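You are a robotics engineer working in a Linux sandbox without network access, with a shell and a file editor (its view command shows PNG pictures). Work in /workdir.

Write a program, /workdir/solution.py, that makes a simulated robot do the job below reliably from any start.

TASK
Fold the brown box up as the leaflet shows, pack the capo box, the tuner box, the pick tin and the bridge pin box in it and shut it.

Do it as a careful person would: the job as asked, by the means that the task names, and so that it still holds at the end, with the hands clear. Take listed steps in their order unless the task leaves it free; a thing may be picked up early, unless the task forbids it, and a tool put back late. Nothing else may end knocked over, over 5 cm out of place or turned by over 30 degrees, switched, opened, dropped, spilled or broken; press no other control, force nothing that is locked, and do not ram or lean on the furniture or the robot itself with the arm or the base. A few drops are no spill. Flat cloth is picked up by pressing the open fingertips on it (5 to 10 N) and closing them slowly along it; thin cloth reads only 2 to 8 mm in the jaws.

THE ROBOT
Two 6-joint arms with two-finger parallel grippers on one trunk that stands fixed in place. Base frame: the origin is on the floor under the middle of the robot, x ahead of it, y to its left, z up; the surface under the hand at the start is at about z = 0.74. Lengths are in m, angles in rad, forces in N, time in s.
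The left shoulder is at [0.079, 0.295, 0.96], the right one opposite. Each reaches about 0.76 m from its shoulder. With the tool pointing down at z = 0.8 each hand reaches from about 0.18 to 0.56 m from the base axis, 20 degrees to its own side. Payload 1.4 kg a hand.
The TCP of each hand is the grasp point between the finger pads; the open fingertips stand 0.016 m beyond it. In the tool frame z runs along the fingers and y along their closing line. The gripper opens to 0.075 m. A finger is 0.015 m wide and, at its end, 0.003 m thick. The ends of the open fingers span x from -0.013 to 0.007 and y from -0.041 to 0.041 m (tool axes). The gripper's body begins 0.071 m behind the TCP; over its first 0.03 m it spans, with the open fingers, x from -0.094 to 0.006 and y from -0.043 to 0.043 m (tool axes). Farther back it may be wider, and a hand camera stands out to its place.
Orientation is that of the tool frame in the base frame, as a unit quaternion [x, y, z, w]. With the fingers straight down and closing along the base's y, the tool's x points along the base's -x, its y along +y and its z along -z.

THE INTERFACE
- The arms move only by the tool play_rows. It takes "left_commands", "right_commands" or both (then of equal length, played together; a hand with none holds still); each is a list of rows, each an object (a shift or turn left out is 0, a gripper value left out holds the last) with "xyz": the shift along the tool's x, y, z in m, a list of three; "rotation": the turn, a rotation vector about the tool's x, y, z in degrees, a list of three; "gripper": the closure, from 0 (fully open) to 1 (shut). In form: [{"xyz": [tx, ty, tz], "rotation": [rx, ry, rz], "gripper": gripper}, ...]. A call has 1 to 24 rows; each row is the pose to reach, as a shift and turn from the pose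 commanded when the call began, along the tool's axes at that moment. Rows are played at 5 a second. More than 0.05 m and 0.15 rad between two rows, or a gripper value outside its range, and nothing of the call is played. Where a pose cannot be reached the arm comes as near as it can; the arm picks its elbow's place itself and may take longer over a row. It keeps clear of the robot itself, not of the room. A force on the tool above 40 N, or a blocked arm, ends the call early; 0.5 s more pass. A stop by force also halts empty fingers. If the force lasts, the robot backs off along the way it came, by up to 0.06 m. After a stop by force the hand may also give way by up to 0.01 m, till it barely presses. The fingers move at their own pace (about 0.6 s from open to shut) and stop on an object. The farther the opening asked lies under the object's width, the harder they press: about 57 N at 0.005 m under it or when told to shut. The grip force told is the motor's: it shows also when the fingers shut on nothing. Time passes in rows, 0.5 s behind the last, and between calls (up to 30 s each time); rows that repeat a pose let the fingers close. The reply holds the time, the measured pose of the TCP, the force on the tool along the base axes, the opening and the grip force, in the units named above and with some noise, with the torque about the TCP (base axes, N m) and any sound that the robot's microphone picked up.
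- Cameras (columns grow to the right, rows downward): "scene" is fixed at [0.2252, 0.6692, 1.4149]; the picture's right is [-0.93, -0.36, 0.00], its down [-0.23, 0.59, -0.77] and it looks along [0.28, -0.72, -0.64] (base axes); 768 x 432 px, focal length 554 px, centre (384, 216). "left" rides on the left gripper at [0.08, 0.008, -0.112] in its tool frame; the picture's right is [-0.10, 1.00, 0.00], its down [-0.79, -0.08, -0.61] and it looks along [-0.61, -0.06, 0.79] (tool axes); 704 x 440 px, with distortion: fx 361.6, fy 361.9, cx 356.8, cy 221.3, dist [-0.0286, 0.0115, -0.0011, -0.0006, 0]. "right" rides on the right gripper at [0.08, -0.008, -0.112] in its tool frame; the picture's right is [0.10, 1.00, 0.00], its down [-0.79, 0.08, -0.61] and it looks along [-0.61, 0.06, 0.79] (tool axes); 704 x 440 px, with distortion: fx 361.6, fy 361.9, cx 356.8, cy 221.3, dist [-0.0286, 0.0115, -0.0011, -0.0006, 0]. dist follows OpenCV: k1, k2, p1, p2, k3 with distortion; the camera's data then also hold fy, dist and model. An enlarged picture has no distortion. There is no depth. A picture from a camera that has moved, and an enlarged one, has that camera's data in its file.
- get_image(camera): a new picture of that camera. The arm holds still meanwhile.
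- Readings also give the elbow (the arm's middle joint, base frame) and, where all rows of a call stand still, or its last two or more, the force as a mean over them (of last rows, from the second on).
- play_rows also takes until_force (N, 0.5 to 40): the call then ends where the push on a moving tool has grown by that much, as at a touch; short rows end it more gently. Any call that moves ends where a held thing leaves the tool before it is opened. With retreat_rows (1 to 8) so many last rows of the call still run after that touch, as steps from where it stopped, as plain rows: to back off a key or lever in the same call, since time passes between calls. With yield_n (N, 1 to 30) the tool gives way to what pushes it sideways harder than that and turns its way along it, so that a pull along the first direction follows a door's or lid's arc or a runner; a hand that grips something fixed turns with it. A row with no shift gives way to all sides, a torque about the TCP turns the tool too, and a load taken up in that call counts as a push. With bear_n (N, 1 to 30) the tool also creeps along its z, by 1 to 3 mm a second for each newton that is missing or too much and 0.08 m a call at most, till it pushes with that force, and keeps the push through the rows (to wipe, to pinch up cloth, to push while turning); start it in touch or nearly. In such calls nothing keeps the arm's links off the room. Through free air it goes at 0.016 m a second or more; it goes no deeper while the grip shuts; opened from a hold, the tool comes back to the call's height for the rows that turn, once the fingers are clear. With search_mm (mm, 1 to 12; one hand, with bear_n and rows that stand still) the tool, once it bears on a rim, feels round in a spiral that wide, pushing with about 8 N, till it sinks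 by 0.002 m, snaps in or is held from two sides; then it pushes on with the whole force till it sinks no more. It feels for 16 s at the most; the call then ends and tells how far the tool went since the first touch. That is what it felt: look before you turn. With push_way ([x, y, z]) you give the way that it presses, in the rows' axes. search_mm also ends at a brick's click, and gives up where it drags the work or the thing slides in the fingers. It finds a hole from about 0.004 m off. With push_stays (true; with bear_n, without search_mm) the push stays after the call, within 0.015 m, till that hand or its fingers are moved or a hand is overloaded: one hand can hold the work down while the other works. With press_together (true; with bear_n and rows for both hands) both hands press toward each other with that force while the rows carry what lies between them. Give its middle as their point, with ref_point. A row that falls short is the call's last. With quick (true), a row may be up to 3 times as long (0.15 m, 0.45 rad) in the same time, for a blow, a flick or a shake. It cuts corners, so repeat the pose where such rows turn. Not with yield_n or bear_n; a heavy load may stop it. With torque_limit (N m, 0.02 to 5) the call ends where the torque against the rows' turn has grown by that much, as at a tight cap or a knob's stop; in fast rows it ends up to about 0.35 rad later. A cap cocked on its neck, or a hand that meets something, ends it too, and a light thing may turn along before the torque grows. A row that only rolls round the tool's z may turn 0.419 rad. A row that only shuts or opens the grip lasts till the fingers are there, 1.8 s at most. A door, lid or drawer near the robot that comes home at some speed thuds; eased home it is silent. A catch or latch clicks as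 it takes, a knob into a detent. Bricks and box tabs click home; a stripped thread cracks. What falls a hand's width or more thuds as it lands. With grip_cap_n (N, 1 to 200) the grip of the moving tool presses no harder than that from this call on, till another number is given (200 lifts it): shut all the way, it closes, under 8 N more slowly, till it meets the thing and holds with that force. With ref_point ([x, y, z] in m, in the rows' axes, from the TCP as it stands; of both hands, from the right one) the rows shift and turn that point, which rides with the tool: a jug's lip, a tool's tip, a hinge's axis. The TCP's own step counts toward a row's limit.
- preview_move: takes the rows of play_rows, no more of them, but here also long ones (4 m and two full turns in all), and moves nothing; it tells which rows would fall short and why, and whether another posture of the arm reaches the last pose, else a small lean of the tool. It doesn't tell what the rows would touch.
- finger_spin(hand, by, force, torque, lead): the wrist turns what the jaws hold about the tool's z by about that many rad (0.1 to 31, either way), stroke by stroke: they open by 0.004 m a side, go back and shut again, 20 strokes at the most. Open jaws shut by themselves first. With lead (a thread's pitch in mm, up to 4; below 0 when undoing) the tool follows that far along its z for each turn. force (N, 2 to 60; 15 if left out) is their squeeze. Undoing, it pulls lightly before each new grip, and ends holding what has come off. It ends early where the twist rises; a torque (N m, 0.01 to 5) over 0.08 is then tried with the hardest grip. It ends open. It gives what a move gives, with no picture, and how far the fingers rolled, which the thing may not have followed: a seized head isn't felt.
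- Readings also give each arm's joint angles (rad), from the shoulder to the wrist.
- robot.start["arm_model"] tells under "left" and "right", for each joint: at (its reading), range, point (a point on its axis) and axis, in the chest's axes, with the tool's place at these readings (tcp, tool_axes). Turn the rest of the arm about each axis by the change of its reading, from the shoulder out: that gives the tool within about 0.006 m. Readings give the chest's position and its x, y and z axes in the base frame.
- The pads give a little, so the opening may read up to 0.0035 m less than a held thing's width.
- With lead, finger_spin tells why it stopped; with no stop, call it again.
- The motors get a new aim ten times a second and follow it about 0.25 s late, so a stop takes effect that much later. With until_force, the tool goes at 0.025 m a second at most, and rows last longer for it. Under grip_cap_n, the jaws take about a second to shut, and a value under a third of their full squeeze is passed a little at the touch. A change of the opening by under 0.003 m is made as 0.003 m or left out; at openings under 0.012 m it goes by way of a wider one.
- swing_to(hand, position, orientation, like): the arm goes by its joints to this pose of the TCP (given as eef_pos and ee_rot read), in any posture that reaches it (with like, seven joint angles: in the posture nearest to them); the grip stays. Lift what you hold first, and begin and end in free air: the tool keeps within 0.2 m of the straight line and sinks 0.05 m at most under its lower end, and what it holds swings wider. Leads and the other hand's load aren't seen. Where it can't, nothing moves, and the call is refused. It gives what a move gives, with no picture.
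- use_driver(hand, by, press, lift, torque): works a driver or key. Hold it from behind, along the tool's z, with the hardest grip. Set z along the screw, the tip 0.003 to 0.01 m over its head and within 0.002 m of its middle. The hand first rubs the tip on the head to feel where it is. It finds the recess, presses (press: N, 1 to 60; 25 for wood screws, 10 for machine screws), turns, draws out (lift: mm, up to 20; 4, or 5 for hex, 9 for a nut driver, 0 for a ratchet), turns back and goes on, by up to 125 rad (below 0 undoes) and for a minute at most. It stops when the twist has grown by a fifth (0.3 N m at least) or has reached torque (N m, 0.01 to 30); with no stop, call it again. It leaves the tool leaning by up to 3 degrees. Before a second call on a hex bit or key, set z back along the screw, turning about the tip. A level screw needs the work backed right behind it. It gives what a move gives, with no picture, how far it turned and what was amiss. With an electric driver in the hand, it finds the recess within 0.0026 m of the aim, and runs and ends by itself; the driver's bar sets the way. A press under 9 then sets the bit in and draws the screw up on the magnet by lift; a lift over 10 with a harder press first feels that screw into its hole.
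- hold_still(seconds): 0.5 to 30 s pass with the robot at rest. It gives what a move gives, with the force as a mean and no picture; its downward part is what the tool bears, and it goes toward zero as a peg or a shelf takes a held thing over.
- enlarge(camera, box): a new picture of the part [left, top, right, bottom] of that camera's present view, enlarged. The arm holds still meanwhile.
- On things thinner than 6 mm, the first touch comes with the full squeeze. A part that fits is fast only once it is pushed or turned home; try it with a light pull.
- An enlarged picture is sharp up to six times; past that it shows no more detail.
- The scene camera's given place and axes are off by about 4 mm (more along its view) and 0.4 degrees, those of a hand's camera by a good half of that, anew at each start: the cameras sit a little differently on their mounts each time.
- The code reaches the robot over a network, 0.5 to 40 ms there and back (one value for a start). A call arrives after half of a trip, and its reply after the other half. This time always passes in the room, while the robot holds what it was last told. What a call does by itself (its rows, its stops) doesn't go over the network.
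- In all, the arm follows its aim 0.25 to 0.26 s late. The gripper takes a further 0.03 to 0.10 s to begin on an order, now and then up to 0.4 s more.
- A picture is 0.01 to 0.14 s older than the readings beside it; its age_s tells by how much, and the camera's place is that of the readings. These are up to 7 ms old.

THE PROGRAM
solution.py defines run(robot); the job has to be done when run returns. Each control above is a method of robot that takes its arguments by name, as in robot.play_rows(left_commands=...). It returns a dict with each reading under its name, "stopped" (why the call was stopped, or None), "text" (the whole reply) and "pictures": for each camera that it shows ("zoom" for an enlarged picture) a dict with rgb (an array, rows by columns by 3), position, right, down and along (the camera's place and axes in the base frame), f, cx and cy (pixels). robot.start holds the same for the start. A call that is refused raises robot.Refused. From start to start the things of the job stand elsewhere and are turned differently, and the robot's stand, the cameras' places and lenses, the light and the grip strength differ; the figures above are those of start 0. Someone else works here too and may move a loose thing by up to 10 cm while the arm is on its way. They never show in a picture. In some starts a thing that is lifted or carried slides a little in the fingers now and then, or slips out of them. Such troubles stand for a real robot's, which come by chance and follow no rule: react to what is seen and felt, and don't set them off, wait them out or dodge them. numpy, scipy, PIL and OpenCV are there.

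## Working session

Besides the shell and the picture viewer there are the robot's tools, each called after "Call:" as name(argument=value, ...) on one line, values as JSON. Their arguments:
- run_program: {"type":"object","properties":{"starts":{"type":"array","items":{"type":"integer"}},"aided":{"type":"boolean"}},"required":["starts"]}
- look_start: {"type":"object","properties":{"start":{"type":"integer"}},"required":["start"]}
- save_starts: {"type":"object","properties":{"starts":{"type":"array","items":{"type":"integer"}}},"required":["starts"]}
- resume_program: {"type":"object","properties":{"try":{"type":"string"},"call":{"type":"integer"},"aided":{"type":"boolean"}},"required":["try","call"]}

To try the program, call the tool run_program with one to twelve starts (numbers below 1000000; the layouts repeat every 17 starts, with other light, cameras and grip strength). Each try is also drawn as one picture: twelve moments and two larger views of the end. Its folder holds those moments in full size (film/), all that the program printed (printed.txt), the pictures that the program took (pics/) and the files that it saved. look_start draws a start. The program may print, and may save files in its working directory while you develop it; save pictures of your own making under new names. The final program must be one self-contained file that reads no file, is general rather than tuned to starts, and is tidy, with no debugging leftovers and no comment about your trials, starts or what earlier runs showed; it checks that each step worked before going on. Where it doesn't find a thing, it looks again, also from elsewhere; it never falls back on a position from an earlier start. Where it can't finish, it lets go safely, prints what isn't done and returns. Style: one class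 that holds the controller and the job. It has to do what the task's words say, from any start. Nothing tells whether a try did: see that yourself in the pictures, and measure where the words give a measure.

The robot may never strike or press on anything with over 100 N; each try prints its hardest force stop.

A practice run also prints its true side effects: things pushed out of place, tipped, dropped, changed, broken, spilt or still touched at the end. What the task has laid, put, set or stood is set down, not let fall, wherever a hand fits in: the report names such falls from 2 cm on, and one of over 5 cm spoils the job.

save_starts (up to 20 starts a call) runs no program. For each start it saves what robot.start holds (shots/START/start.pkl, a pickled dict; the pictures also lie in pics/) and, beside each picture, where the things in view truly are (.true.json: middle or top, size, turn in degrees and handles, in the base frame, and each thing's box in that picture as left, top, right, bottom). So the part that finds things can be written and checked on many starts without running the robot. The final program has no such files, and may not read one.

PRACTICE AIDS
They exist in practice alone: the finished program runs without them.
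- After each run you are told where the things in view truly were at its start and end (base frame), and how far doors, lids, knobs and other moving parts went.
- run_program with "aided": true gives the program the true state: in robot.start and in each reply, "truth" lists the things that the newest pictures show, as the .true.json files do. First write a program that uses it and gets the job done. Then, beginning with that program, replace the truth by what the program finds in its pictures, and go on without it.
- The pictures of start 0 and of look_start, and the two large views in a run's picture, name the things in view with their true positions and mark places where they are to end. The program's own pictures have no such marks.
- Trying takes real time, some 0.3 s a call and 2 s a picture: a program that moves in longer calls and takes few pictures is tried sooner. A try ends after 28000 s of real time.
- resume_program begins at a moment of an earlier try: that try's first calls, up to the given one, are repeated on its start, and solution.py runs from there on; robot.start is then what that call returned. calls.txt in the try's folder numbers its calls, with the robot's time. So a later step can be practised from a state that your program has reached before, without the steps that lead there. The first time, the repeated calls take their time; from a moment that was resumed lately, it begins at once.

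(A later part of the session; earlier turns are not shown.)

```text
truly, parts that move: brown box left side turns from 90 (shut) to 0 (open) degrees: 0 at the start, 0 to 159.4 on the way, 89.3 at the end; brown box left back ear turns from 90 (shut) to 0 (open) degrees: 0 at the start, -72.9 to 166 on the way, 89.3 at the end; brown box left front ear turns from 90 (shut) to 0 (open) degrees: -0 at the start, -73.2 to 161.7 on the way, 89.6 at the end; brown box right side turns from 90 (shut) to 0 (open) degrees: 0 at the start, 0 to 160.1 on the way, 89 at the end; brown box left lid wing turns from 90 (shut) to 0 (open) degrees: 0 at the start, 0 to 162.9 on the way, 91.2 at the end; brown box right front ear turns from 90 (shut) to 0 (open) degrees: -0 at the start, -76 to 163.9 on the way, 89.6 at the end; brown box right back ear turns from 90 (shut) to 0 (open) degrees: 0 at the start, -71.8 to 168.2 on the way, 89.3 at the end; brown box back wall turns from 90 (shut) to 0 (open) degrees: -0 at the start, -0.7 to 90.6 on the way, 87.1 at the end
The box is folded, packed and shut.
end c448 t=709 box 382 24 z741 yaw -2 tilt 0 Lwing=91 Rwing=92 Lside=89 Rside=89 Lfear=90 Rfear=90 top=83 lid=92 Rbear=89 Lbear=89 tuck=87 back=88
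TRIES {'drawing the blank out': 2} troubles ()

start 111: the program ran to its end; ended at 690 s after 437 calls; force stops 0; side effects: none; picture: runs/150_start111/film.png
truly, at the start (base frame, m): brown box middle [0.429, -0.022, 0.741], turned -71.0 degrees; capo box middle [0.341, 0.178, 0.749], turned 91.0 degrees; brown box inside top [0.43, -0.021, 0.743], turned -71.0 degrees; tuner box middle [0.573, -0.189, 0.749], turned -138.0 degrees; pick tin middle [0.458, 0.199, 0.748], turned 88.0 degrees; bridge pin box middle [0.299, -0.22, 0.748], turned -154.0 degrees; brown box right front ear middle [0.375, -0.156, 0.741], turned to -0.0 degrees (shut 90.0, open 0.0); brown box right side middle [0.464, -0.125, 0.741], turned to 0.0 degrees (shut 90.0, open 0.0); brown box wall top middle [0.317, -0.06, 0.741], turned to -0.0 degrees (shut 90.0, open 0.0); brown box inner wall middle [0.293, -0.068, 0.741], turned to 0.0 degrees (shut 90.0, open 0.0); brown box front wall middle [0.342, -0.052, 0.741], turned to -0.0 degrees (shut 90.0, open 0.0); care case middle [0.387, 0.517, 0.756], turned -90.0 degrees; power lead middle [0.352, -0.362, 0.743]; power plug middle [0.46, -0.341, 0.746], turned -90.0 degrees; brown box right back ear middle [0.55, -0.096, 0.741], turned to 0.0 degrees (shut 90.0, open 0.0); power plug middle [0.46, -0.383, 0.746], turned -90.0 degrees
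truly, at the end (base frame, m): brown box middle [0.387, -0.019, 0.741], turned -90.0 degrees; brown box right lid wing middle [0.392, -0.101, 0.771], turned to 88.5 degrees (shut 90.0, open 0.0); brown box right side middle [0.387, -0.105, 0.764], turned to 89.0 degrees (shut 90.0, open 0.0); brown box left lid wing middle [0.392, 0.063, 0.771], turned to 90.1 degrees (shut 90.0, open 0.0); brown box left side middle [0.387, 0.068, 0.764], turned to 89.0 degrees (shut 90.0, open 0.0); brown box right front ear middle [0.321, -0.077, 0.764], turned to 89.6 degrees (shut 90.0, open 0.0); brown box left front ear middle [0.322, 0.04, 0.764], turned to 89.6 degrees (shut 90.0, open 0.0); brown box wall top middle [0.321, -0.018, 0.787], turned to 84.0 degrees (shut 90.0, open 0.0); brown box lid middle [0.395, -0.019, 0.787], turned to 92.1 degrees (shut 90.0, open 0.0); brown box lid flap middle [0.33, -0.018, 0.77], turned to 87.3 degrees (shut 90.0, open 0.0); brown box inner wall middle [0.325, -0.018, 0.765], turned to 95.1 degrees (shut 90.0, open 0.0); brown box front wall middle [0.318, -0.018, 0.764], turned to 89.4 degrees (shut 90.0, open 0.0); brown box back wall middle [0.458, -0.019, 0.764], turned to 87.1 degrees (shut 90.0, open 0.0); power lead middle [0.352, -0.362, 0.743]; power plug middle [0.46, -0.341, 0.746], turned -90.0 degrees; patch lead middle [0.352, -0.45, 0.743]
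truly, parts that move: brown box right front ear turns from 90 (shut) to 0 (open) degrees: -0 at the start, -75.5 to 162.6 on the way, 89.6 at the end; brown box right side turns from 90 (shut) to 0 (open) degrees: 0 at the start, -0.1 to 160.1 on the way, 89 at the end; brown box wall top turns from 90 (shut) to 0 (open) degrees: -0 at the start, -1.4 to 85.5 on the way, 84 at the end; brown box inner wall turns from 90 (shut) to 0 (open) degrees: 0 at the start, -1.6 to 129.6 on the way, 95.1 at the end; brown box front wall turns from 90 (shut) to 0 (open) degrees: -0 at the start, -5.3 to 90.7 on the way, 89.4 at the end; brown box right back ear turns from 90 (shut) to 0 (open) degrees: 0 at the start, -75.5 to 169.6 on the way, 89.3 at the end; brown box left side turns from 90 (shut) to 0 (open) degrees: 0 at the start, 0 to 160.4 on the way, 89 at the end; brown box left front ear turns from 90 (shut) to 0 (open) degrees: -0 at the start, -76.9 to 162.4 on the way, 89.6 at the end
The box is folded, packed and shut.
end c437 t=690 box 387 -19 z741 yaw 0 tilt 0 Rwing=88 Rside=89 Lwing=90 Lside=89 Rfear=90 Lfear=90 top=84 lid=92 Rbear=89 tuck=87 inner=95 back=88
TRIES {} troubles ()

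start 112: the program ran to its end; ended at 707 s after 448 calls; force stops 0; side effects: none; picture: runs/150_start112/film.png
truly, at the start (base frame, m): brown box middle [0.343, -0.073, 0.741], turned -74.0 degrees; capo box middle [0.481, 0.219, 0.749], turned 140.0 degrees; brown box inside top [0.344, -0.073, 0.743], turned -74.0 degrees; tuner box middle [0.532, -0.276, 0.749], turned -126.0 degrees; pick tin middle [0.328, 0.165, 0.748], turned 83.0 degrees; bridge pin box middle [0.356, -0.279, 0.748], turned 49.0 degrees; brown box right side middle [0.373, -0.178, 0.741], turned to 0.0 degrees (shut 90.0, open 0.0); brown box right front ear middle [0.282, -0.204, 0.741], turned to -0.0 degrees (shut 90.0, open 0.0); brown box left side middle [0.313, 0.032, 0.741], turned to 0.0 degrees (shut 90.0, open 0.0); brown box left back ear middle [0.401, 0.056, 0.741], turned to 0.0 degrees (shut 90.0, open 0.0); brown box right back ear middle [0.46, -0.153, 0.741], turned to 0.0 degrees (shut 90.0, open 0.0); brown box front wall middle [0.255, -0.098, 0.741], turned to -0.0 degrees (shut 90.0, open 0.0); brown box left front ear middle [0.222, 0.006, 0.741], turned to -0.0 degrees (shut 90.0, open 0.0); brown box wall top middle [0.23, -0.106, 0.741], turned to -0.0 degrees (shut 90.0, open 0.0); brown box inner wall middle [0.205, -0.113, 0.741], turned to 0.0 degrees (shut 90.0, open 0.0); brown box left lid wing middle [0.49, 0.071, 0.741], turned to 0.0 degrees (shut 90.0, open 0.0)
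truly, at the end (base frame, m): brown box middle [0.387, -0.038, 0.741], turned -90.0 degrees; brown box right lid wing middle [0.392, -0.119, 0.77], turned to 92.4 degrees (shut 90.0, open 0.0); brown box left lid wing middle [0.391, 0.044, 0.77], turned to 90.0 degrees (shut 90.0, open 0.0); brown box right side middle [0.388, -0.124, 0.764], turned to 89.3 degrees (shut 90.0, open 0.0); brown box left side middle [0.387, 0.049, 0.764], turned to 89.1 degrees (shut 90.0, open 0.0); brown box right front ear middle [0.322, -0.096, 0.764], turned to 89.6 degrees (shut 90.0, open 0.0); brown box left front ear middle [0.321, 0.02, 0.764], turned to 89.6 degrees (shut 90.0, open 0.0); brown box wall top middle [0.321, -0.038, 0.787], turned to 84.4 degrees (shut 90.0, open 0.0); brown box lid middle [0.395, -0.038, 0.787], turned to 92.6 degrees (shut 90.0, open 0.0); brown box lid flap middle [0.33, -0.038, 0.769], turned to 86.9 degrees (shut 90.0, open 0.0); brown box inner wall middle [0.325, -0.038, 0.765], turned to 94.6 degrees (shut 90.0, open 0.0); brown box front wall middle [0.318, -0.038, 0.764], turned to 89.4 degrees (shut 90.0, open 0.0); brown box back wall middle [0.458, -0.037, 0.764], turned to 87.2 degrees (shut 90.0, open 0.0); power plug middle [0.36, -0.391, 0.746], turned -90.0 degrees; fret brush middle [0.442, 0.317, 0.76], turned -6.0 degrees; graphite bottle middle [0.512, 0.297, 0.769], turned -90.0 degrees
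truly, parts that move: brown box right side turns from 90 (shut) to 0 (open) degrees: 0 at the start, 0 to 159.8 on the way, 89.3 at the end; brown box right front ear turns from 90 (shut) to 0 (open) degrees: -0 at the start, -74.9 to 161.1 on the way, 89.6 at the end; brown box left side turns from 90 (shut) to 0 (open) degrees: 0 at the start, 0 to 159.5 on the way, 89.1 at the end; brown box left back ear turns from 90 (shut) to 0 (open) degrees: 0 at the start, -73.7 to 169.3 on the way, 89.3 at the end; brown box right back ear turns from 90 (shut) to 0 (open) degrees: 0 at the start, -74.8 to 166.3 on the way, 89.3 at the end; brown box front wall turns from 90 (shut) to 0 (open) degrees: -0 at the start, -5.4 to 90.7 on the way, 89.4 at the end; brown box left front ear turns from 90 (shut) to 0 (open) degrees: -0 at the start, -73.7 to 160.9 on the way, 89.6 at the end; brown box wall top turns from 90 (shut) to 0 (open) degrees: -0 at the start, -1.2 to 85.8 on the way, 84.4 at the end
The box is folded, packed and shut.
end c448 t=707 box 387 -38 z741 yaw 0 tilt 0 Rwing=92 Lwing=90 Rside=89 Lside=89 Rfear=90 Lfear=90 top=84 lid=93 Lbear=89 Rbear=89 back=87
TRIES {'drawing the blank out': 2} troubles ()

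start 113: the program ran to its end; ended at 336 s after 187 calls; force stops 0; side effects: none; picture: runs/150_start113/film.png
truly, at the start (base frame, m): brown box middle [0.366, -0.052, 0.741], turned -80.0 degrees; capo box middle [0.281, 0.149, 0.749], turned 98.0 degrees; brown box inside top [0.367, -0.051, 0.743], turned -80.0 degrees; tuner box middle [0.563, -0.176, 0.749], turned 177.0 degrees; pick tin middle [0.574, 0.168, 0.748], turned 11.0 degrees; bridge pin box middle [0.342, -0.324, 0.748], turned 126.0 degrees; brown box left side middle [0.347, 0.056, 0.741], turned to 0.0 degrees (shut 90.0, open 0.0); brown box right front ear middle [0.292, -0.175, 0.741], turned to -0.0 degrees (shut 90.0, open 0.0); brown box right side middle [0.385, -0.159, 0.741], turned to 0.0 degrees (shut 90.0, open 0.0); brown box left front ear middle [0.254, 0.039, 0.741], turned to -0.0 degrees (shut 90.0, open 0.0); brown box left back ear middle [0.437, 0.071, 0.741], turned to 0.0 degrees (shut 90.0, open 0.0); brown box front wall middle [0.275, -0.067, 0.741], turned to -0.0 degrees (shut 90.0, open 0.0); brown box wall top middle [0.25, -0.072, 0.741], turned to -0.0 degrees (shut 90.0, open 0.0); brown box right back ear middle [0.474, -0.143, 0.741], turned to 0.0 degrees (shut 90.0, open 0.0); power plug middle [0.36, -0.391, 0.746], turned -90.0 degrees; brown box inner wall middle [0.225, -0.076, 0.741], turned to 0.0 degrees (shut 90.0, open 0.0)
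truly, at the end (base frame, m): brown box middle [0.413, -0.037, 0.754], turned -87.0 degrees; capo box middle [0.281, 0.149, 0.749], turned 98.0 degrees; brown box inside top [0.414, -0.037, 0.755], turned -87.0 degrees; tuner box middle [0.563, -0.176, 0.749], turned 177.0 degrees; pick tin middle [0.574, 0.168, 0.748], turned 11.0 degrees; bridge pin box middle [0.342, -0.324, 0.748], turned 126.0 degrees; brown box left side middle [0.406, 0.049, 0.776], turned to 91.4 degrees (shut 90.0, open 0.0); brown box right side middle [0.415, -0.123, 0.776], turned to 88.9 degrees (shut 90.0, open 0.0); brown box right front ear middle [0.344, -0.099, 0.769], turned to 80.3 degrees (shut 90.0, open 0.0); brown box left front ear middle [0.339, 0.017, 0.768], turned to 84.3 degrees (shut 90.0, open 0.0); brown box left back ear middle [0.474, 0.028, 0.783], turned to 85.9 degrees (shut 90.0, open 0.0); brown box right back ear middle [0.482, -0.094, 0.784], turned to 83.9 degrees (shut 90.0, open 0.0); brown box front wall middle [0.322, -0.042, 0.745], turned to 2.0 degrees (shut 90.0, open 0.0); brown box wall top middle [0.296, -0.043, 0.743], turned to 1.3 degrees (shut 90.0, open 0.0); brown box inner wall middle [0.27, -0.045, 0.742], turned to 1.4 degrees (shut 90.0, open 0.0); brown box back wall middle [0.504, -0.031, 0.764], turned to 1.6 degrees (shut 90.0, open 0.0)
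truly, parts that move: brown box left side turns from 90 (shut) to 0 (open) degrees: 0 at the start, 0 to 160.6 on the way, 91.4 at the end; brown box right front ear turns from 90 (shut) to 0 (open) degrees: -0 at the start, -75.7 to 156.9 on the way, 80.3 at the end; brown box right side turns from 90 (shut) to 0 (open) degrees: 0 at the start, 0 to 160.1 on the way, 88.9 at the end; brown box left front ear turns from 90 (shut) to 0 (open) degrees: -0 at the start, -77.6 to 164.9 on the way, 84.3 at the end; brown box left back ear turns from 90 (shut) to 0 (open) degrees: 0 at the start, -77.6 to 168.3 on the way, 85.9 at the end; brown box front wall turns from 90 (shut) to 0 (open) degrees: -0 at the start, -0 to 8.3 on the way, 2 at the end; brown box wall top turns from 90 (shut) to 0 (open) degrees: -0 at the start, -0 to 1.3 on the way, 1.3 at the end; brown box right back ear turns from 90 (shut) to 0 (open) degrees: 0 at the start, -75.7 to 164.6 on the way, 83.9 at the end
Trouble with creasing the ends: the inner wall is not in the left hand
Trouble with looking at the box: the box is not to be seen
Trouble with looking at the box: the box is not to be seen
Trouble with looking at the box: the box is not to be seen
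Gave up: looking at the box failed again and again. Not done: creasing the ends, the front wall, the tabs, placing the tray, the lid, the left wing, the right wing, the tuck, squaring the front wall, placing the open box, packing the capo box, packing the tuner box, packing the pick tin, packing the bridge pin box, shutting the lid, pressing the lid home
end c187 t=336 box 413 -37 z754 yaw 3 tilt 6 Lside=91 Rside=89 Rfear=80 Lfear=84 Lbear=86 Rbear=84 front=2 back=2
TRIES {} troubles ('creasing the ends',)

start 114: the program ran to its end; ended at 690 s after 427 calls; force stops 0; side effects: none; picture: runs/150_start114/film.png
truly, at the start (base frame, m): brown box middle [0.356, -0.105, 0.741], turned -104.0 degrees; capo box middle [0.281, 0.127, 0.749], turned 48.0 degrees; brown box inside top [0.357, -0.106, 0.743], turned -104.0 degrees; tuner box middle [0.546, -0.325, 0.749], turned -154.0 degrees; pick tin middle [0.37, 0.141, 0.748], turned 20.0 degrees; bridge pin box middle [0.361, -0.372, 0.748], turned -145.0 degrees; brown box left front ear middle [0.292, 0.024, 0.741], turned to -0.0 degrees (shut 90.0, open 0.0); brown box right side middle [0.328, -0.211, 0.741], turned to 0.0 degrees (shut 90.0, open 0.0); brown box right back ear middle [0.417, -0.234, 0.741], turned to 0.0 degrees (shut 90.0, open 0.0); brown box left side middle [0.383, 0.0, 0.741], turned to 0.0 degrees (shut 90.0, open 0.0); brown box wall top middle [0.242, -0.076, 0.741], turned to -0.0 degrees (shut 90.0, open 0.0); brown box front wall middle [0.267, -0.082, 0.741], turned to -0.0 degrees (shut 90.0, open 0.0); brown box inner wall middle [0.217, -0.07, 0.741], turned to 0.0 degrees (shut 90.0, open 0.0); brown box right front ear middle [0.237, -0.187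, 0.741], turned to -0.0 degrees (shut 90.0, open 0.0); brown box right lid wing middle [0.506, -0.246, 0.741], turned to 0.0 degrees (shut 90.0, open 0.0); power plug middle [0.41, -0.441, 0.746], turned -90.0 degrees
truly, at the end (base frame, m): brown box middle [0.398, -0.042, 0.741], turned -94.0 degrees; brown box right lid wing middle [0.397, -0.124, 0.771], turned to 91.8 degrees (shut 90.0, open 0.0); brown box right side middle [0.392, -0.129, 0.764], turned to 89.7 degrees (shut 90.0, open 0.0); brown box left lid wing middle [0.408, 0.039, 0.771], turned to 89.7 degrees (shut 90.0, open 0.0); brown box left side middle [0.405, 0.044, 0.764], turned to 89.0 degrees (shut 90.0, open 0.0); brown box right front ear middle [0.329, -0.096, 0.764], turned to 89.6 degrees (shut 90.0, open 0.0); brown box left front ear middle [0.337, 0.02, 0.764], turned to 89.6 degrees (shut 90.0, open 0.0); brown box wall top middle [0.333, -0.038, 0.787], turned to 84.4 degrees (shut 90.0, open 0.0); brown box lid middle [0.406, -0.043, 0.788], turned to 91.7 degrees (shut 90.0, open 0.0); brown box lid flap middle [0.341, -0.038, 0.771], turned to 87.6 degrees (shut 90.0, open 0.0); brown box inner wall middle [0.336, -0.038, 0.765], turned to 94.6 degrees (shut 90.0, open 0.0); brown box front wall middle [0.329, -0.038, 0.764], turned to 89.4 degrees (shut 90.0, open 0.0); brown box back wall middle [0.469, -0.047, 0.764], turned to 87.1 degrees (shut 90.0, open 0.0); fret brush middle [0.492, 0.267, 0.76], turned -6.0 degrees; power plug middle [0.41, -0.441, 0.746], turned -90.0 degrees; wax pot middle [0.487, 0.357, 0.765], turned -90.0 degrees
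truly, parts that move: brown box left front ear turns from 90 (shut) to 0 (open) degrees: -0 at the start, -75.3 to 161.9 on the way, 89.6 at the end; brown box right side turns from 90 (shut) to 0 (open) degrees: 0 at the start, 0 to 160.5 on the way, 89.7 at the end; brown box right back ear turns from 90 (shut) to 0 (open) degrees: 0 at the start, -77.6 to 168.4 on the way, 89.3 at the end; brown box left side turns from 90 (shut) to 0 (open) degrees: 0 at the start, 0 to 160.2 on the way, 89 at the end; brown box wall top turns from 90 (shut) to 0 (open) degrees: -0 at the start, -1 to 86 on the way, 84.4 at the end; brown box front wall turns from 90 (shut) to 0 (open) degrees: -0 at the start, -4.2 to 90.7 on the way, 89.4 at the end; brown box inner wall turns from 90 (shut) to 0 (open) degrees: 0 at the start, -1.4 to 128.7 on the way, 94.6 at the end; brown box right front ear turns from 90 (shut) to 0 (open) degrees: -0 at the start, -77.6 to 159.2 on the way, 89.6 at the end
The box is folded, packed and shut.
end c427 t=690 box 398 -42 z741 yaw -4 tilt 0 Rwing=92 Rside=90 Lwing=90 Lside=89 Rfear=90 Lfear=90 top=84 lid=92 Rbear=89 tuck=88 back=87
TRIES {} troubles ()

start 115: the program ran to its end; ended at 743 s after 460 calls; force stops 0; side effects: none; picture: runs/150_start115/film.png
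truly, at the start (base frame, m): brown box middle [0.42, -0.018, 0.741], turned -93.0 degrees; capo box middle [0.454, 0.197, 0.749], turned -116.0 degrees; brown box inside top [0.422, -0.018, 0.743], turned -93.0 degrees; tuner box middle [0.366, -0.22, 0.749], turned -70.0 degrees; pick tin middle [0.272, 0.278, 0.748], turned -90.0 degrees; bridge pin box middle [0.573, -0.241, 0.748], turned 158.0 degrees; brown box left front ear middle [0.332, 0.097, 0.741], turned to -0.0 degrees (shut 90.0, open 0.0); brown box left side middle [0.427, 0.091, 0.741], turned to 0.0 degrees (shut 90.0, open 0.0); brown box right front ear middle [0.32, -0.121, 0.741], turned to -0.0 degrees (shut 90.0, open 0.0); brown box left back ear middle [0.518, 0.086, 0.741], turned to 0.0 degrees (shut 90.0, open 0.0); brown box right side middle [0.414, -0.127, 0.741], turned to 0.0 degrees (shut 90.0, open 0.0); brown box front wall middle [0.329, -0.012, 0.741], turned to -0.0 degrees (shut 90.0, open 0.0); brown box wall top middle [0.303, -0.011, 0.741], turned to -0.0 degrees (shut 90.0, open 0.0); brown box inner wall middle [0.277, -0.009, 0.741], turned to 0.0 degrees (shut 90.0, open 0.0); fret brush middle [0.492, 0.367, 0.76], turned -6.0 degrees; power lead middle [0.302, -0.362, 0.743]
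truly, at the end (base frame, m): brown box middle [0.387, -0.017, 0.741], turned -90.0 degrees; brown box right lid wing middle [0.39, -0.1, 0.769], turned to 89.1 degrees (shut 90.0, open 0.0); brown box right side middle [0.386, -0.104, 0.764], turned to 89.5 degrees (shut 90.0, open 0.0); brown box left lid wing middle [0.392, 0.064, 0.769], turned to 90.6 degrees (shut 90.0, open 0.0); brown box left side middle [0.387, 0.069, 0.764], turned to 89.2 degrees (shut 90.0, open 0.0); brown box right front ear middle [0.32, -0.075, 0.764], turned to 89.6 degrees (shut 90.0, open 0.0); brown box left front ear middle [0.321, 0.041, 0.764], turned to 89.6 degrees (shut 90.0, open 0.0); brown box wall top middle [0.321, -0.017, 0.787], turned to 84.0 degrees (shut 90.0, open 0.0); brown box lid middle [0.394, -0.017, 0.786], turned to 93.3 degrees (shut 90.0, open 0.0); brown box lid flap middle [0.329, -0.017, 0.767], turned to 86.3 degrees (shut 90.0, open 0.0); brown box inner wall middle [0.324, -0.017, 0.765], turned to 95.0 degrees (shut 90.0, open 0.0); brown box front wall middle [0.317, -0.017, 0.764], turned to 89.4 degrees (shut 90.0, open 0.0); brown box back wall middle [0.457, -0.018, 0.764], turned to 87.2 degrees (shut 90.0, open 0.0); power plug middle [0.41, -0.341, 0.746], turned -90.0 degrees; power lead middle [0.302, -0.362, 0.743]; power plug middle [0.41, -0.383, 0.746], turned -90.0 degrees
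truly, parts that move: brown box left front ear turns from 90 (shut) to 0 (open) degrees: -0 at the start, -77.4 to 161.1 on the way, 89.6 at the end; brown box left side turns from 90 (shut) to 0 (open) degrees: 0 at the start, 0 to 160.5 on the way, 89.2 at the end; brown box right front ear turns from 90 (shut) to 0 (open) degrees: -0 at the start, -76.7 to 160 on the way, 89.6 at the end; brown box left back ear turns from 90 (shut) to 0 (open) degrees: 0 at the start, -77.4 to 171 on the way, 89.4 at the end; brown box right side turns from 90 (shut) to 0 (open) degrees: 0 at the start, 0 to 160.3 on the way, 89.5 at the end; brown box front wall turns from 90 (shut) to 0 (open) degrees: -0 at the start, -4.1 to 90.7 on the way, 89.4 at the end; brown box wall top turns from 90 (shut) to 0 (open) degrees: -0 at the start, -1.1 to 85.7 on the way, 84 at the end; brown box inner wall turns from 90 (shut) to 0 (open) degrees: 0 at the start, -1.2 to 128.5 on the way, 95 at the end
The box is folded, packed and shut.
end c460 t=743 box 387 -17 z741 yaw 0 tilt 0 Rwing=89 Rside=90 Lwing=91 Lside=89 Rfear=90 Lfear=90 top=84 lid=93 Rbear=89 Lbear=89 back=88
TRIES {'the left wing': 2} troubles ()

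start 116: the program ran to its end; ended at 710 s after 444 calls; force stops 0; side effects: none; picture: runs/150_start116/film.png
truly, at the start (base frame, m): brown box middle [0.381, -0.081, 0.741], turned -95.0 degrees; capo box middle [0.286, 0.107, 0.749], turned 12.0 degrees; brown box inside top [0.382, -0.081, 0.743], turned -95.0 degrees; tuner box middle [0.384, -0.309, 0.749], turned -147.0 degrees; pick tin middle [0.459, 0.148, 0.748], turned 17.0 degrees; bridge pin box middle [0.586, -0.276, 0.748], turned 151.0 degrees; care case middle [0.337, 0.467, 0.756], turned -90.0 degrees; brown box right side middle [0.372, -0.19, 0.741], turned to 0.0 degrees (shut 90.0, open 0.0); brown box right front ear middle [0.278, -0.182, 0.741], turned to -0.0 degrees (shut 90.0, open 0.0); wax pot middle [0.487, 0.407, 0.765], turned -90.0 degrees; brown box right back ear middle [0.463, -0.197, 0.741], turned to 0.0 degrees (shut 90.0, open 0.0); brown box front wall middle [0.289, -0.073, 0.741], turned to -0.0 degrees (shut 90.0, open 0.0); brown box wall top middle [0.263, -0.071, 0.741], turned to -0.0 degrees (shut 90.0, open 0.0); orange duster middle [0.521, 0.556, 0.759], its own corners [[0.591, 0.631, 0.741], [0.601, 0.539, 0.754], [0.473, 0.548, 0.741], [0.443, 0.617, 0.748]], 24% lying open; string cleaner bottle middle [0.562, 0.422, 0.787], turned -90.0 degrees; brown box inner wall middle [0.238, -0.069, 0.741], turned to 0.0 degrees (shut 90.0, open 0.0)
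truly, at the end (base frame, m): brown box middle [0.394, -0.028, 0.741], turned -89.0 degrees; brown box right lid wing middle [0.401, -0.109, 0.768], turned to 92.1 degrees (shut 90.0, open 0.0); brown box right side middle [0.396, -0.115, 0.764], turned to 89.6 degrees (shut 90.0, open 0.0); brown box left lid wing middle [0.397, 0.054, 0.768], turned to 89.7 degrees (shut 90.0, open 0.0); brown box left side middle [0.392, 0.058, 0.764], turned to 89.8 degrees (shut 90.0, open 0.0); brown box right front ear middle [0.33, -0.088, 0.764], turned to 89.6 degrees (shut 90.0, open 0.0); brown box left front ear middle [0.327, 0.028, 0.764], turned to 89.6 degrees (shut 90.0, open 0.0); brown box wall top middle [0.328, -0.03, 0.787], turned to 83.7 degrees (shut 90.0, open 0.0); brown box lid middle [0.401, -0.028, 0.785], turned to 94.0 degrees (shut 90.0, open 0.0); brown box lid flap middle [0.336, -0.029, 0.766], turned to 85.6 degrees (shut 90.0, open 0.0); brown box inner wall middle [0.332, -0.029, 0.765], turned to 95.3 degrees (shut 90.0, open 0.0); brown box front wall middle [0.325, -0.03, 0.764], turned to 89.4 degrees (shut 90.0, open 0.0); brown box back wall middle [0.464, -0.026, 0.764], turned to 87.3 degrees (shut 90.0, open 0.0); power plug middle [0.41, -0.391, 0.746], turned -90.0 degrees; fret brush middle [0.492, 0.317, 0.76], turned -6.0 degrees; power lead middle [0.302, -0.412, 0.743]
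truly, parts that move: brown box right side turns from 90 (shut) to 0 (open) degrees: 0 at the start, 0 to 160.3 on the way, 89.6 at the end; brown box right front ear turns from 90 (shut) to 0 (open) degrees: -0 at the start, -76.6 to 158.4 on the way, 89.6 at the end; brown box right back ear turns from 90 (shut) to 0 (open) degrees: 0 at the start, -76.5 to 167.6 on the way, 89.4 at the end; brown box front wall turns from 90 (shut) to 0 (open) degrees: -0 at the start, -5 to 90.7 on the way, 89.4 at the end; brown box wall top turns from 90 (shut) to 0 (open) degrees: -0 at the start, -1.5 to 85.5 on the way, 83.7 at the end; brown box inner wall turns from 90 (shut) to 0 (open) degrees: 0 at the start, -1.7 to 133.1 on the way, 95.3 at the end; brown box back wall turns from 90 (shut) to 0 (open) degrees: -0 at the start, -0.1 to 90.6 on the way, 87.3 at the end; brown box left front ear turns from 90 (shut) to 0 (open) degrees: -0 at the start, -78.7 to 163.4 on the way, 89.6 at the end
The box is folded, packed and shut.
end c444 t=710 box 394 -28 z741 yaw 1 tilt 0 Rwing=92 Rside=90 Lwing=90 Lside=90 Rfear=90 Lfear=90 top=84 lid=94 Rbear=89 tuck=86 back=88
TRIES {} troubles ()

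start 117: the program ran to its end; ended at 702 s after 453 calls; force stops 0; side effects: none; picture: runs/150_start117/film.png
truly, at the start (base frame, m): brown box middle [0.355, -0.131, 0.741], turned -77.0 degrees; capo box middle [0.262, 0.133, 0.749], turned -15.0 degrees; brown box inside top [0.357, -0.131, 0.743], turned -77.0 degrees; tuner box middle [0.512, -0.297, 0.749], turned -10.0 degrees; pick tin middle [0.43, 0.118, 0.748], turned -121.0 degrees; bridge pin box middle [0.431, -0.319, 0.748], turned -94.0 degrees; care case middle [0.337, 0.417, 0.756], turned -90.0 degrees; wax pot middle [0.487, 0.357, 0.765], turned -90.0 degrees; brown box right front ear middle [0.289, -0.259, 0.741], turned to -0.0 degrees (shut 90.0, open 0.0); brown box right side middle [0.38, -0.238, 0.741], turned to 0.0 degrees (shut 90.0, open 0.0); fret brush middle [0.492, 0.267, 0.76], turned -6.0 degrees; brown box front wall middle [0.266, -0.153, 0.741], turned to -0.0 degrees (shut 90.0, open 0.0); orange duster middle [0.521, 0.506, 0.759], its own corners [[0.591, 0.581, 0.741], [0.601, 0.489, 0.754], [0.473, 0.498, 0.741], [0.443, 0.567, 0.748]], 24% lying open; brown box wall top middle [0.241, -0.159, 0.741], turned to -0.0 degrees (shut 90.0, open 0.0); string cleaner bottle middle [0.562, 0.372, 0.787], turned -90.0 degrees; brown box inner wall middle [0.216, -0.165, 0.741], turned to 0.0 degrees (shut 90.0, open 0.0)
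truly, at the end (base frame, m): brown box middle [0.393, -0.034, 0.741], turned -91.0 degrees; brown box right lid wing middle [0.396, -0.115, 0.768], turned to 91.3 degrees (shut 90.0, open 0.0); brown box right side middle [0.391, -0.121, 0.764], turned to 89.4 degrees (shut 90.0, open 0.0); brown box left lid wing middle [0.399, 0.048, 0.768], turned to 89.1 degrees (shut 90.0, open 0.0); brown box left side middle [0.395, 0.053, 0.764], turned to 89.4 degrees (shut 90.0, open 0.0); brown box right front ear middle [0.326, -0.09, 0.764], turned to 89.6 degrees (shut 90.0, open 0.0); brown box left front ear middle [0.328, 0.026, 0.764], turned to 89.6 degrees (shut 90.0, open 0.0); brown box wall top middle [0.327, -0.032, 0.787], turned to 84.5 degrees (shut 90.0, open 0.0); brown box lid middle [0.4, -0.034, 0.785], turned to 93.9 degrees (shut 90.0, open 0.0); brown box lid flap middle [0.335, -0.032, 0.766], turned to 85.7 degrees (shut 90.0, open 0.0); brown box inner wall middle [0.331, -0.032, 0.765], turned to 94.6 degrees (shut 90.0, open 0.0); brown box front wall middle [0.323, -0.032, 0.764], turned to 89.4 degrees (shut 90.0, open 0.0); brown box back wall middle [0.463, -0.035, 0.764], turned to 87.3 degrees (shut 90.0, open 0.0); fret brush middle [0.492, 0.267, 0.76], turned -6.0 degrees; graphite bottle middle [0.562, 0.247, 0.769], turned -90.0 degrees; wax pot middle [0.487, 0.357, 0.765], turned -90.0 degrees
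truly, parts that move: brown box right front ear turns from 90 (shut) to 0 (open) degrees: -0 at the start, -68.5 to 158.4 on the way, 89.6 at the end; brown box right side turns from 90 (shut) to 0 (open) degrees: 0 at the start, 0 to 158.8 on the way, 89.4 at the end; brown box front wall turns from 90 (shut) to 0 (open) degrees: -0 at the start, -5.8 to 90.7 on the way, 89.4 at the end; brown box wall top turns from 90 (shut) to 0 (open) degrees: -0 at the start, -1.2 to 86.2 on the way, 84.5 at the end; brown box inner wall turns from 90 (shut) to 0 (open) degrees: 0 at the start, -1.3 to 133.5 on the way, 94.6 at the end; brown box right back ear turns from 90 (shut) to 0 (open) degrees: 0 at the start, -68.4 to 165.2 on the way, 89.3 at the end; brown box back wall turns from 90 (shut) to 0 (open) degrees: -0 at the start, -0.4 to 90.6 on the way, 87.3 at the end; brown box left side turns from 90 (shut) to 0 (open) degrees: 0 at the start, 0 to 160.6 on the way, 89.4 at the end
The box is folded, packed and shut.
end c453 t=702 box 393 -34 z741 yaw -1 tilt 0 Rwing=91 Rside=89 Lwing=89 Lside=89 Rfear=90 Lfear=90 top=84 lid=94 Rbear=89 Lbear=89 tuck=86 inner=95 back=88
TRIES {} troubles ()

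start 118: the program ran to its end; ended at 673 s after 423 calls; force stops 0; side effects: none; picture: runs/150_start118/film.png
truly, at the start (base frame, m): brown box middle [0.365, -0.007, 0.741], turned -110.0 degrees; capo box middle [0.275, 0.288, 0.749], turned -57.0 degrees; brown box inside top [0.367, -0.007, 0.743], turned -110.0 degrees; tuner box middle [0.254, -0.182, 0.749], turned 90.0 degrees; pick tin middle [0.292, 0.204, 0.748], turned -23.0 degrees; bridge pin box middle [0.359, -0.271, 0.748], turned 155.0 degrees; brown box left front ear middle [0.314, 0.128, 0.741], turned to -0.0 degrees (shut 90.0, open 0.0); brown box right side middle [0.328, -0.109, 0.741], turned to 0.0 degrees (shut 90.0, open 0.0); brown box right front ear middle [0.239, -0.077, 0.741], turned to -0.0 degrees (shut 90.0, open 0.0); brown box right back ear middle [0.414, -0.14, 0.741], turned to 0.0 degrees (shut 90.0, open 0.0); brown box left side middle [0.403, 0.096, 0.741], turned to 0.0 degrees (shut 90.0, open 0.0); brown box wall top middle [0.255, 0.034, 0.741], turned to -0.0 degrees (shut 90.0, open 0.0); brown box front wall middle [0.279, 0.025, 0.741], turned to -0.0 degrees (shut 90.0, open 0.0); brown box inner wall middle [0.231, 0.042, 0.741], turned to 0.0 degrees (shut 90.0, open 0.0); brown box back wall middle [0.452, -0.038, 0.741], turned to -0.0 degrees (shut 90.0, open 0.0); brown box right lid wing middle [0.502, -0.161, 0.741], turned to 0.0 degrees (shut 90.0, open 0.0)
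truly, at the end (base frame, m): brown box middle [0.396, -0.005, 0.741], turned -91.0 degrees; capo box middle [0.367, 0.03, 0.752], turned -91.0 degrees; brown box right lid wing middle [0.398, -0.087, 0.771], turned to 88.1 degrees (shut 90.0, open 0.0); brown box right side middle [0.394, -0.092, 0.764], turned to 89.0 degrees (shut 90.0, open 0.0); brown box left lid wing middle [0.402, 0.077, 0.771], turned to 89.2 degrees (shut 90.0, open 0.0); brown box left side middle [0.398, 0.082, 0.764], turned to 89.1 degrees (shut 90.0, open 0.0); brown box right front ear middle [0.329, -0.062, 0.764], turned to 89.6 degrees (shut 90.0, open 0.0); brown box left front ear middle [0.331, 0.055, 0.764], turned to 89.6 degrees (shut 90.0, open 0.0); brown box wall top middle [0.33, -0.003, 0.787], turned to 83.4 degrees (shut 90.0, open 0.0); brown box lid middle [0.403, -0.005, 0.788], turned to 91.7 degrees (shut 90.0, open 0.0); brown box lid flap middle [0.338, -0.003, 0.771], turned to 87.6 degrees (shut 90.0, open 0.0); brown box inner wall middle [0.334, -0.003, 0.765], turned to 95.7 degrees (shut 90.0, open 0.0); brown box front wall middle [0.326, -0.003, 0.764], turned to 89.4 degrees (shut 90.0, open 0.0); brown box back wall middle [0.466, -0.006, 0.764], turned to 87.1 degrees (shut 90.0, open 0.0); power plug middle [0.36, -0.341, 0.746], turned -90.0 degrees; power plug middle [0.36, -0.383, 0.746], turned -90.0 degrees
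truly, parts that move: brown box left front ear turns from 90 (shut) to 0 (open) degrees: -0 at the start, -78.9 to 162.6 on the way, 89.6 at the end; brown box right side turns from 90 (shut) to 0 (open) degrees: 0 at the start, 0 to 160.1 on the way, 89 at the end; brown box right front ear turns from 90 (shut) to 0 (open) degrees: -0 at the start, -76 to 162.5 on the way, 89.6 at the end; brown box right back ear turns from 90 (shut) to 0 (open) degrees: 0 at the start, -76 to 167.9 on the way, 89.3 at the end; brown box left side turns from 90 (shut) to 0 (open) degrees: 0 at the start, 0 to 161.1 on the way, 89.1 at the end; brown box wall top turns from 90 (shut) to 0 (open) degrees: -0 at the start, -1.1 to 85.3 on the way, 83.4 at the end; brown box front wall turns from 90 (shut) to 0 (open) degrees: -0 at the start, -4.1 to 90.7 on the way, 89.4 at the end; brown box inner wall turns from 90 (shut) to 0 (open) degrees: 0 at the start, -1.4 to 129 on the way, 95.7 at the end
The box is folded, packed and shut.
end c423 t=673 box 396 -5 z741 yaw -1 tilt 0 Rwing=88 Rside=89 Lwing=89 Lside=89 Rfear=90 Lfear=90 top=83 lid=92 Rbear=89 Lbear=89 back=88
TRIES {} troubles ()

start 119: the program ran to its end; ended at 986 s after 580 calls; force stops 9, the hardest at 40 N; side effects: none; picture: runs/150_start119/film.png
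truly, at the start (base frame, m): brown box middle [0.412, 0.05, 0.741], turned -84.0 degrees; capo box middle [0.492, 0.26, 0.749], turned -39.0 degrees; brown box inside top [0.414, 0.05, 0.743], turned -84.0 degrees; tuner box middle [0.325, -0.184, 0.749], turned -121.0 degrees; pick tin middle [0.646, 0.278, 0.748], turned -124.0 degrees; bridge pin box middle [0.654, -0.116, 0.748], turned 15.0 degrees; brown box left side middle [0.4, 0.159, 0.741], turned to 0.0 degrees (shut 90.0, open 0.0); brown box left front ear middle [0.306, 0.148, 0.741], turned to -0.0 degrees (shut 90.0, open 0.0); brown box left back ear middle [0.491, 0.169, 0.741], turned to 0.0 degrees (shut 90.0, open 0.0); brown box front wall middle [0.321, 0.04, 0.741], turned to -0.0 degrees (shut 90.0, open 0.0); brown box wall top middle [0.295, 0.037, 0.741], turned to -0.0 degrees (shut 90.0, open 0.0); brown box inner wall middle [0.27, 0.034, 0.741], turned to 0.0 degrees (shut 90.0, open 0.0); brown box back wall middle [0.503, 0.06, 0.741], turned to -0.0 degrees (shut 90.0, open 0.0); brown box right front ear middle [0.331, -0.069, 0.741], turned to -0.0 degrees (shut 90.0, open 0.0); brown box left lid wing middle [0.581, 0.169, 0.741], turned to 0.0 degrees (shut 90.0, open 0.0); brown box right side middle [0.424, -0.058, 0.741], turned to 0.0 degrees (shut 90.0, open 0.0)
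truly, at the end (base frame, m): brown box middle [0.405, 0.029, 0.741], turned -84.0 degrees; capo box middle [0.376, 0.056, 0.752], turned -86.0 degrees; brown box inside top [0.406, 0.03, 0.743], turned -84.0 degrees; tuner box middle [0.431, -0.005, 0.752], turned -82.0 degrees; pick tin middle [0.421, 0.074, 0.751], turned 97.0 degrees; bridge pin box middle [0.385, -0.015, 0.751], turned 96.0 degrees; brown box right side middle [0.414, -0.057, 0.764], turned to 89.1 degrees (shut 90.0, open 0.0); brown box right front ear middle [0.345, -0.035, 0.764], turned to 89.6 degrees (shut 90.0, open 0.0); brown box left side middle [0.396, 0.116, 0.764], turned to 89.2 degrees (shut 90.0, open 0.0); brown box wall top middle [0.339, 0.023, 0.787], turned to 85.4 degrees (shut 90.0, open 0.0); brown box left lid wing middle [0.532, 0.125, 0.818], turned to 92.7 degrees (shut 90.0, open 0.0); brown box inner wall middle [0.343, 0.023, 0.765], turned to 93.7 degrees (shut 90.0, open 0.0); brown box left back ear middle [0.466, 0.098, 0.764], turned to 85.1 degrees (shut 90.0, open 0.0); brown box front wall middle [0.336, 0.022, 0.764], turned to 89.4 degrees (shut 90.0, open 0.0); brown box right back ear middle [0.478, -0.025, 0.764], turned to 86.0 degrees (shut 90.0, open 0.0); brown box right lid wing middle [0.55, -0.037, 0.818], turned to 92.6 degrees (shut 90.0, open 0.0)
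truly, parts that move: brown box left side turns from 90 (shut) to 0 (open) degrees: 0 at the start, 0 to 160.1 on the way, 89.2 at the end; brown box left front ear turns from 90 (shut) to 0 (open) degrees: -0 at the start, -76.2 to 159 on the way, 89.6 at the end; brown box left back ear turns from 90 (shut) to 0 (open) degrees: 0 at the start, -76.1 to 166.6 on the way, 85.1 at the end; brown box front wall turns from 90 (shut) to 0 (open) degrees: -0 at the start, -4.8 to 90.7 on the way, 89.4 at the end; brown box wall top turns from 90 (shut) to 0 (open) degrees: -0 at the start, -1.3 to 86.7 on the way, 85.4 at the end; brown box inner wall turns from 90 (shut) to 0 (open) degrees: 0 at the start, -1.5 to 133.8 on the way, 93.7 at the end; brown box back wall turns from 90 (shut) to 0 (open) degrees: -0 at the start, -0.4 to 45.9 on the way, 16 at the end; brown box right front ear turns from 90 (shut) to 0 (open) degrees: -0 at the start, -78.7 to 164.3 on the way, 89.6 at the end
Trouble with shutting the lid: stopped in row 7 (right hand): the force on the tool passed its limit at 40 N (the readings are from after the stop); the commanded pose is now the measured one
Trouble with shutting the lid: stopped in row 7 (right hand): the force on the tool passed its limit at 40 N (the readings are from after the stop); the commanded pose is now the measured one
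Trouble with shutting the lid: stopped in row 20 (right hand): the force on the tool passed its limit at 40 N (the readings are from after the stop); the commanded pose is now the measured one
Trouble with shutting the lid: stopped in row 7 (right hand): the force on the tool passed its limit at 40 N (the readings are from after the stop); the commanded pose is now the measured one
Trouble with shutting the lid: stopped in row 7 (right hand): the force on the tool passed its limit at 40 N (the readings are from after the stop); the commanded pose is now the measured one
Trouble with shutting the lid: stopped in row 7 (right hand): the force on the tool passed its limit at 40 N (the readings are from after the stop); the commanded pose is now the measured one
Trouble with shutting the lid: stopped in row 7 (right hand): the force on the tool passed its limit at 40 N (the readings are from after the stop); the commanded pose is now the measured one
Trouble with shutting the lid: stopped in row 7 (right hand): the force on the tool passed its limit at 40 N (the readings are from after the stop); the commanded pose is now the measured one
Gave up: shutting the lid failed again and again. Not done: shutting the lid, pressing the lid home
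end c580 t=986 box 405 29 z741 yaw 6 tilt 0 Rside=89 Rfear=90 Lside=89 top=85 Lwing=93 inner=94 Lbear=85 front=89 Rbear=86 Rwing=93
TRIES {'packing the pick tin': 2, 'packing the bridge pin box': 3, 'shutting the lid': 8, 'the tuck anew': 2, 'the front wall anew': 2} troubles ('shutting the lid', 'shutting the lid', 'shutting the lid', 'shutting the lid', 'shutting the lid', 'shutting the lid', 'shutting the lid', 'shutting the lid')
```

```bash
cd /workdir; cat runs/150_start113/log.txt | cut -c1-220; ls runs/150_start113/pics/*.png | tail -22 | xargs -n1 basename | tr '\n' ' '; echo; grep -n "" runs/150_start119/log.txt | sed -n '20,200p' | cut -c1-200 | head -70
```

```text
== the calibration 
calibrated t=75 cpu 7.6 box [364.5 -45.9  10.9]
   left [-1.3 -1.4  0.4  0.2 -0.2 -0.8] [ 1.  -0.6  1.1] [-0.25 -0.01  0.11] [-4.9 -2.1 -2.9]
   right [ 1.5 -1.5  0.3 -2.7  2.2  1.8] [0.8 2.6 0.7] [-0.04  0.16 -0.05] [-7.   2.1 -1.8]
  look[46] t=78 box 364 -46 11 off -2 6 1 
== the right side -1
  look[68] t=130 box 363 -42 11 off -3 6 1 Lside=11 Rside=88 Rfear=-38 Rbear=-37
== the left side +1
  look[86] t=163 box 363 -43 11 off -3 5 1 Lside=92(89) Rside=88(86) Lfear=-42 Rfear=-38 Lbear=-41 Rbear=-37
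== placing the box -1
  look[95] t=176 box 376 -30 4 off -3 6 1 Lside=93(89) Rside=91(89)
== the right ears -1
  look[108] t=208 box 376 -30 4 off -3 6 1 Lside=93(89) Rside=94(90) Lfear=-42 Rfear=82 Lbear=-43 Rbear=85
== the left ears +1
  look[121] t=240 box 376 -30 4 off -3 6 1 Lside=97(92) Rside=95(90) Lfear=85 Rfear=82 Lbear=85 Rbear=84
== creasing the ends -1
Trouble with creasing the ends: the inner wall is not in the left hand
Trouble with looking at the box: the box is not to be seen
Trouble with looking at the box: the box is not to be seen
Trouble with looking at the box: the box is not to be seen
Gave up: looking at the box failed again and again. Not done: creasing the ends, the front wall, the tabs, placing the tray, the lid, the left wing, the right wing, the tuck, squaring the front wall, placing the open box
end c187 t=336 box 413 -37 z754 yaw 3 tilt 6 Lside=91 Rside=89 Rfear=80 Lfear=84 Lbear=86 Rbear=84 front=2 back=2
TRIES {} troubles ('creasing the ends',)
136_left.png 137_right.png 151_left.png 152_right.png 171_left.png 172_right.png 175_left.png 176_right.png 178_left.png 179_right.png 189_left.png 190_right.png 192_left.png 193_right.png 195_left.png 196_right.png 206_left.png 207_right.png 209_left.png 210_right.png 213_left.png 214_right.png 
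20:  look[166] t=331 box 409 38 4 off -5 5 1 front=90 top=72(82) inner=97
21:== placing the tray +1
22:  look[175] t=344 box 385 31 1 off -5 3 1 
23:== the lid -1
24:  look[191] t=375 box 386 31 1 off -5 3 1 back=39 lid=48
25:== the left wing +1
26:   >> call 216 t=404.9 stopped: stopped in row 3 (left hand): the held thing left the tool; the commanded pose is now the measured one
27:   >> call 218 t=407.2 stopped: stopped in row 3 (left hand): the held thing left the tool; the commanded pose is now the measured one
28:   >> call 220 t=409.7 stopped: stopped in row 4 (left hand): the held thing left the tool; the commanded pose is now the measured one
29:  look[223] t=418 box 389 35 1 off -4 4 0 back=44 lid=45 Lwing=94
30:== the right wing -1
31:   >> call 247 t=446.9 stopped: stopped in row 3 (right hand): the held thing left the tool; the commanded pose is now the measured one
32:   >> call 249 t=449.2 stopped: stopped in row 4 (right hand): the held thing left the tool; the commanded pose is now the measured one
33:  look[252] t=457 box 391 31 1 off -4 3 0 top=68(79) back=46 lid=43 Lwing=94 Rwing=94
34:== the tuck -1
35:  look[264] t=480 box 395 32 2 off -3 5 1 back=41 lid=39 tuck=50
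36:== squaring the front wall +1
37:  look[276] t=501 box 395 31 2 off -4 4 1 top=67(84)
38:== packing the capo box 
39:   found left [482. 265. -38.] (72, 36, 18) true [492. 260. 749. -39.   0.]
40:   previews 1
41:   plan width 36 tool z [ 0.09  0.   -1.  ] slot [-26.  32. -90.] z 3
42:   under capo box 0.94
43:   slid capo box share 0.94 -2
44:   inspect capo box [-29.  29.  90.] True true [-29.  32.  12.  91.   0.]
45:  look[310] t=542 box 395 31 2 off -3 4 1 top=66(84) back=38 lid=40
46:== packing the tuner box 
47:   found right [ 321. -182.   59.] (62, 40, 18) true [ 325. -184.  749. -121.    0.]
48:   previews 1
49:   plan width 40 tool z [ 0.26  0.   -0.97] slot [ 23. -37.  90.] z 3
50:   under tuner box 0.97
51:   slid tuner box share 0.95 0
52:   inspect capo box [-30.  34.  90.] True true [-29.  32.  12.  91.   0.]
53:   inspect tuner box [ 20. -36.  91.] True true [ 21. -38.  12.  91.   0.]
54:  look[340] t=576 box 394 30 2 off -4 3 1 top=64(84) back=37 lid=40
55:== packing the pick tin 
56:   found left [635. 287.  57.] (55, 40, 16) true [ 646.  278.  748. -124.    0.]
57:   previews 0
58:  look[355] t=596 box 394 31 2 off -4 4 1 top=63(84) back=37 lid=40
59:== packing the pick tin 
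60:   found left [548. 259.  57.] (55, 40, 16) true [ 557.  252.  748. -124.    0.]
61:   previews 1
62:   plan width 40 tool z [ 0.34  0.   -0.94] slot [ 23.  41. -90.] z 3
63:   slid pick tin share 0.90 0
64:   inspect capo box [-29.  28.  90.] True true [-29.  32.  12.  91.   0.]
65:   inspect tuner box [ 21. -43.  89.] True true [ 21. -38.  12.  91.   0.]
66:   inspect pick tin [22. 38. 90.] True true [21. 42. 11. 91.  0.]
67:  look[384] t=637 box 394 32 2 off -4 5 1 top=61(84) back=38 lid=40
68:== packing the bridge pin box 
69:   found right [ 648. -110.   15.] (50, 36, 16) true [ 654. -116.  748.   15.    0.]
70:   previews 0
71:  look[393] t=652 box 396 32 4 off -3 4 1 top=60(84) back=29 lid=38
72:== packing the bridge pin box 
73:   found right [ 612. -117.   13.] (50, 36, 16) true [ 617. -122.  748.   13.    0.]
74:   previews 0
75:  look[407] t=672 box 398 34 6 off -3 4 1 top=59(84) back=25 lid=38
76:== packing the bridge pin box 
77:   found right [ 556. -126.   11.] (50, 36, 16) true [ 560. -130.  748.   11.    0.]
78:   previews 1
79:   plan width 36 tool z [ 0.34  0.   -0.94] slot [-26. -43.  90.] z 3
80:   under bridge pin box 0.91
81:   slid bridge pin box share 0.47 2
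82:   inspect capo box [-31.  34.  89.] True true [-30.  31.  12.  91.   0.]
83:   inspect tuner box [ 21. -36.  91.] True true [ 22. -37.  12.  92.   0.]
84:   inspect pick tin [20. 45. 92.] True true [20. 43. 11. 92.  0.]
85:   inspect bridge pin box [-26. -39.  90.] True true [-24. -42.  11.  90.   0.]
86:  look[434] t=707 box 395 33 5 off -5 4 1 top=58(84) back=25 lid=39
87:== shutting the lid -1
88:   >> call 439 t=714.3 stopped: stopped in row 7 (right hand): the force on the tool passed its limit at 40 N (the readings are from after the
89:Trouble with shutting the lid: stopped in row 7 (right hand): the force on the tool passed its limit at 40 N (the readings are from after the stop); the commanded pose is now the measured one
```

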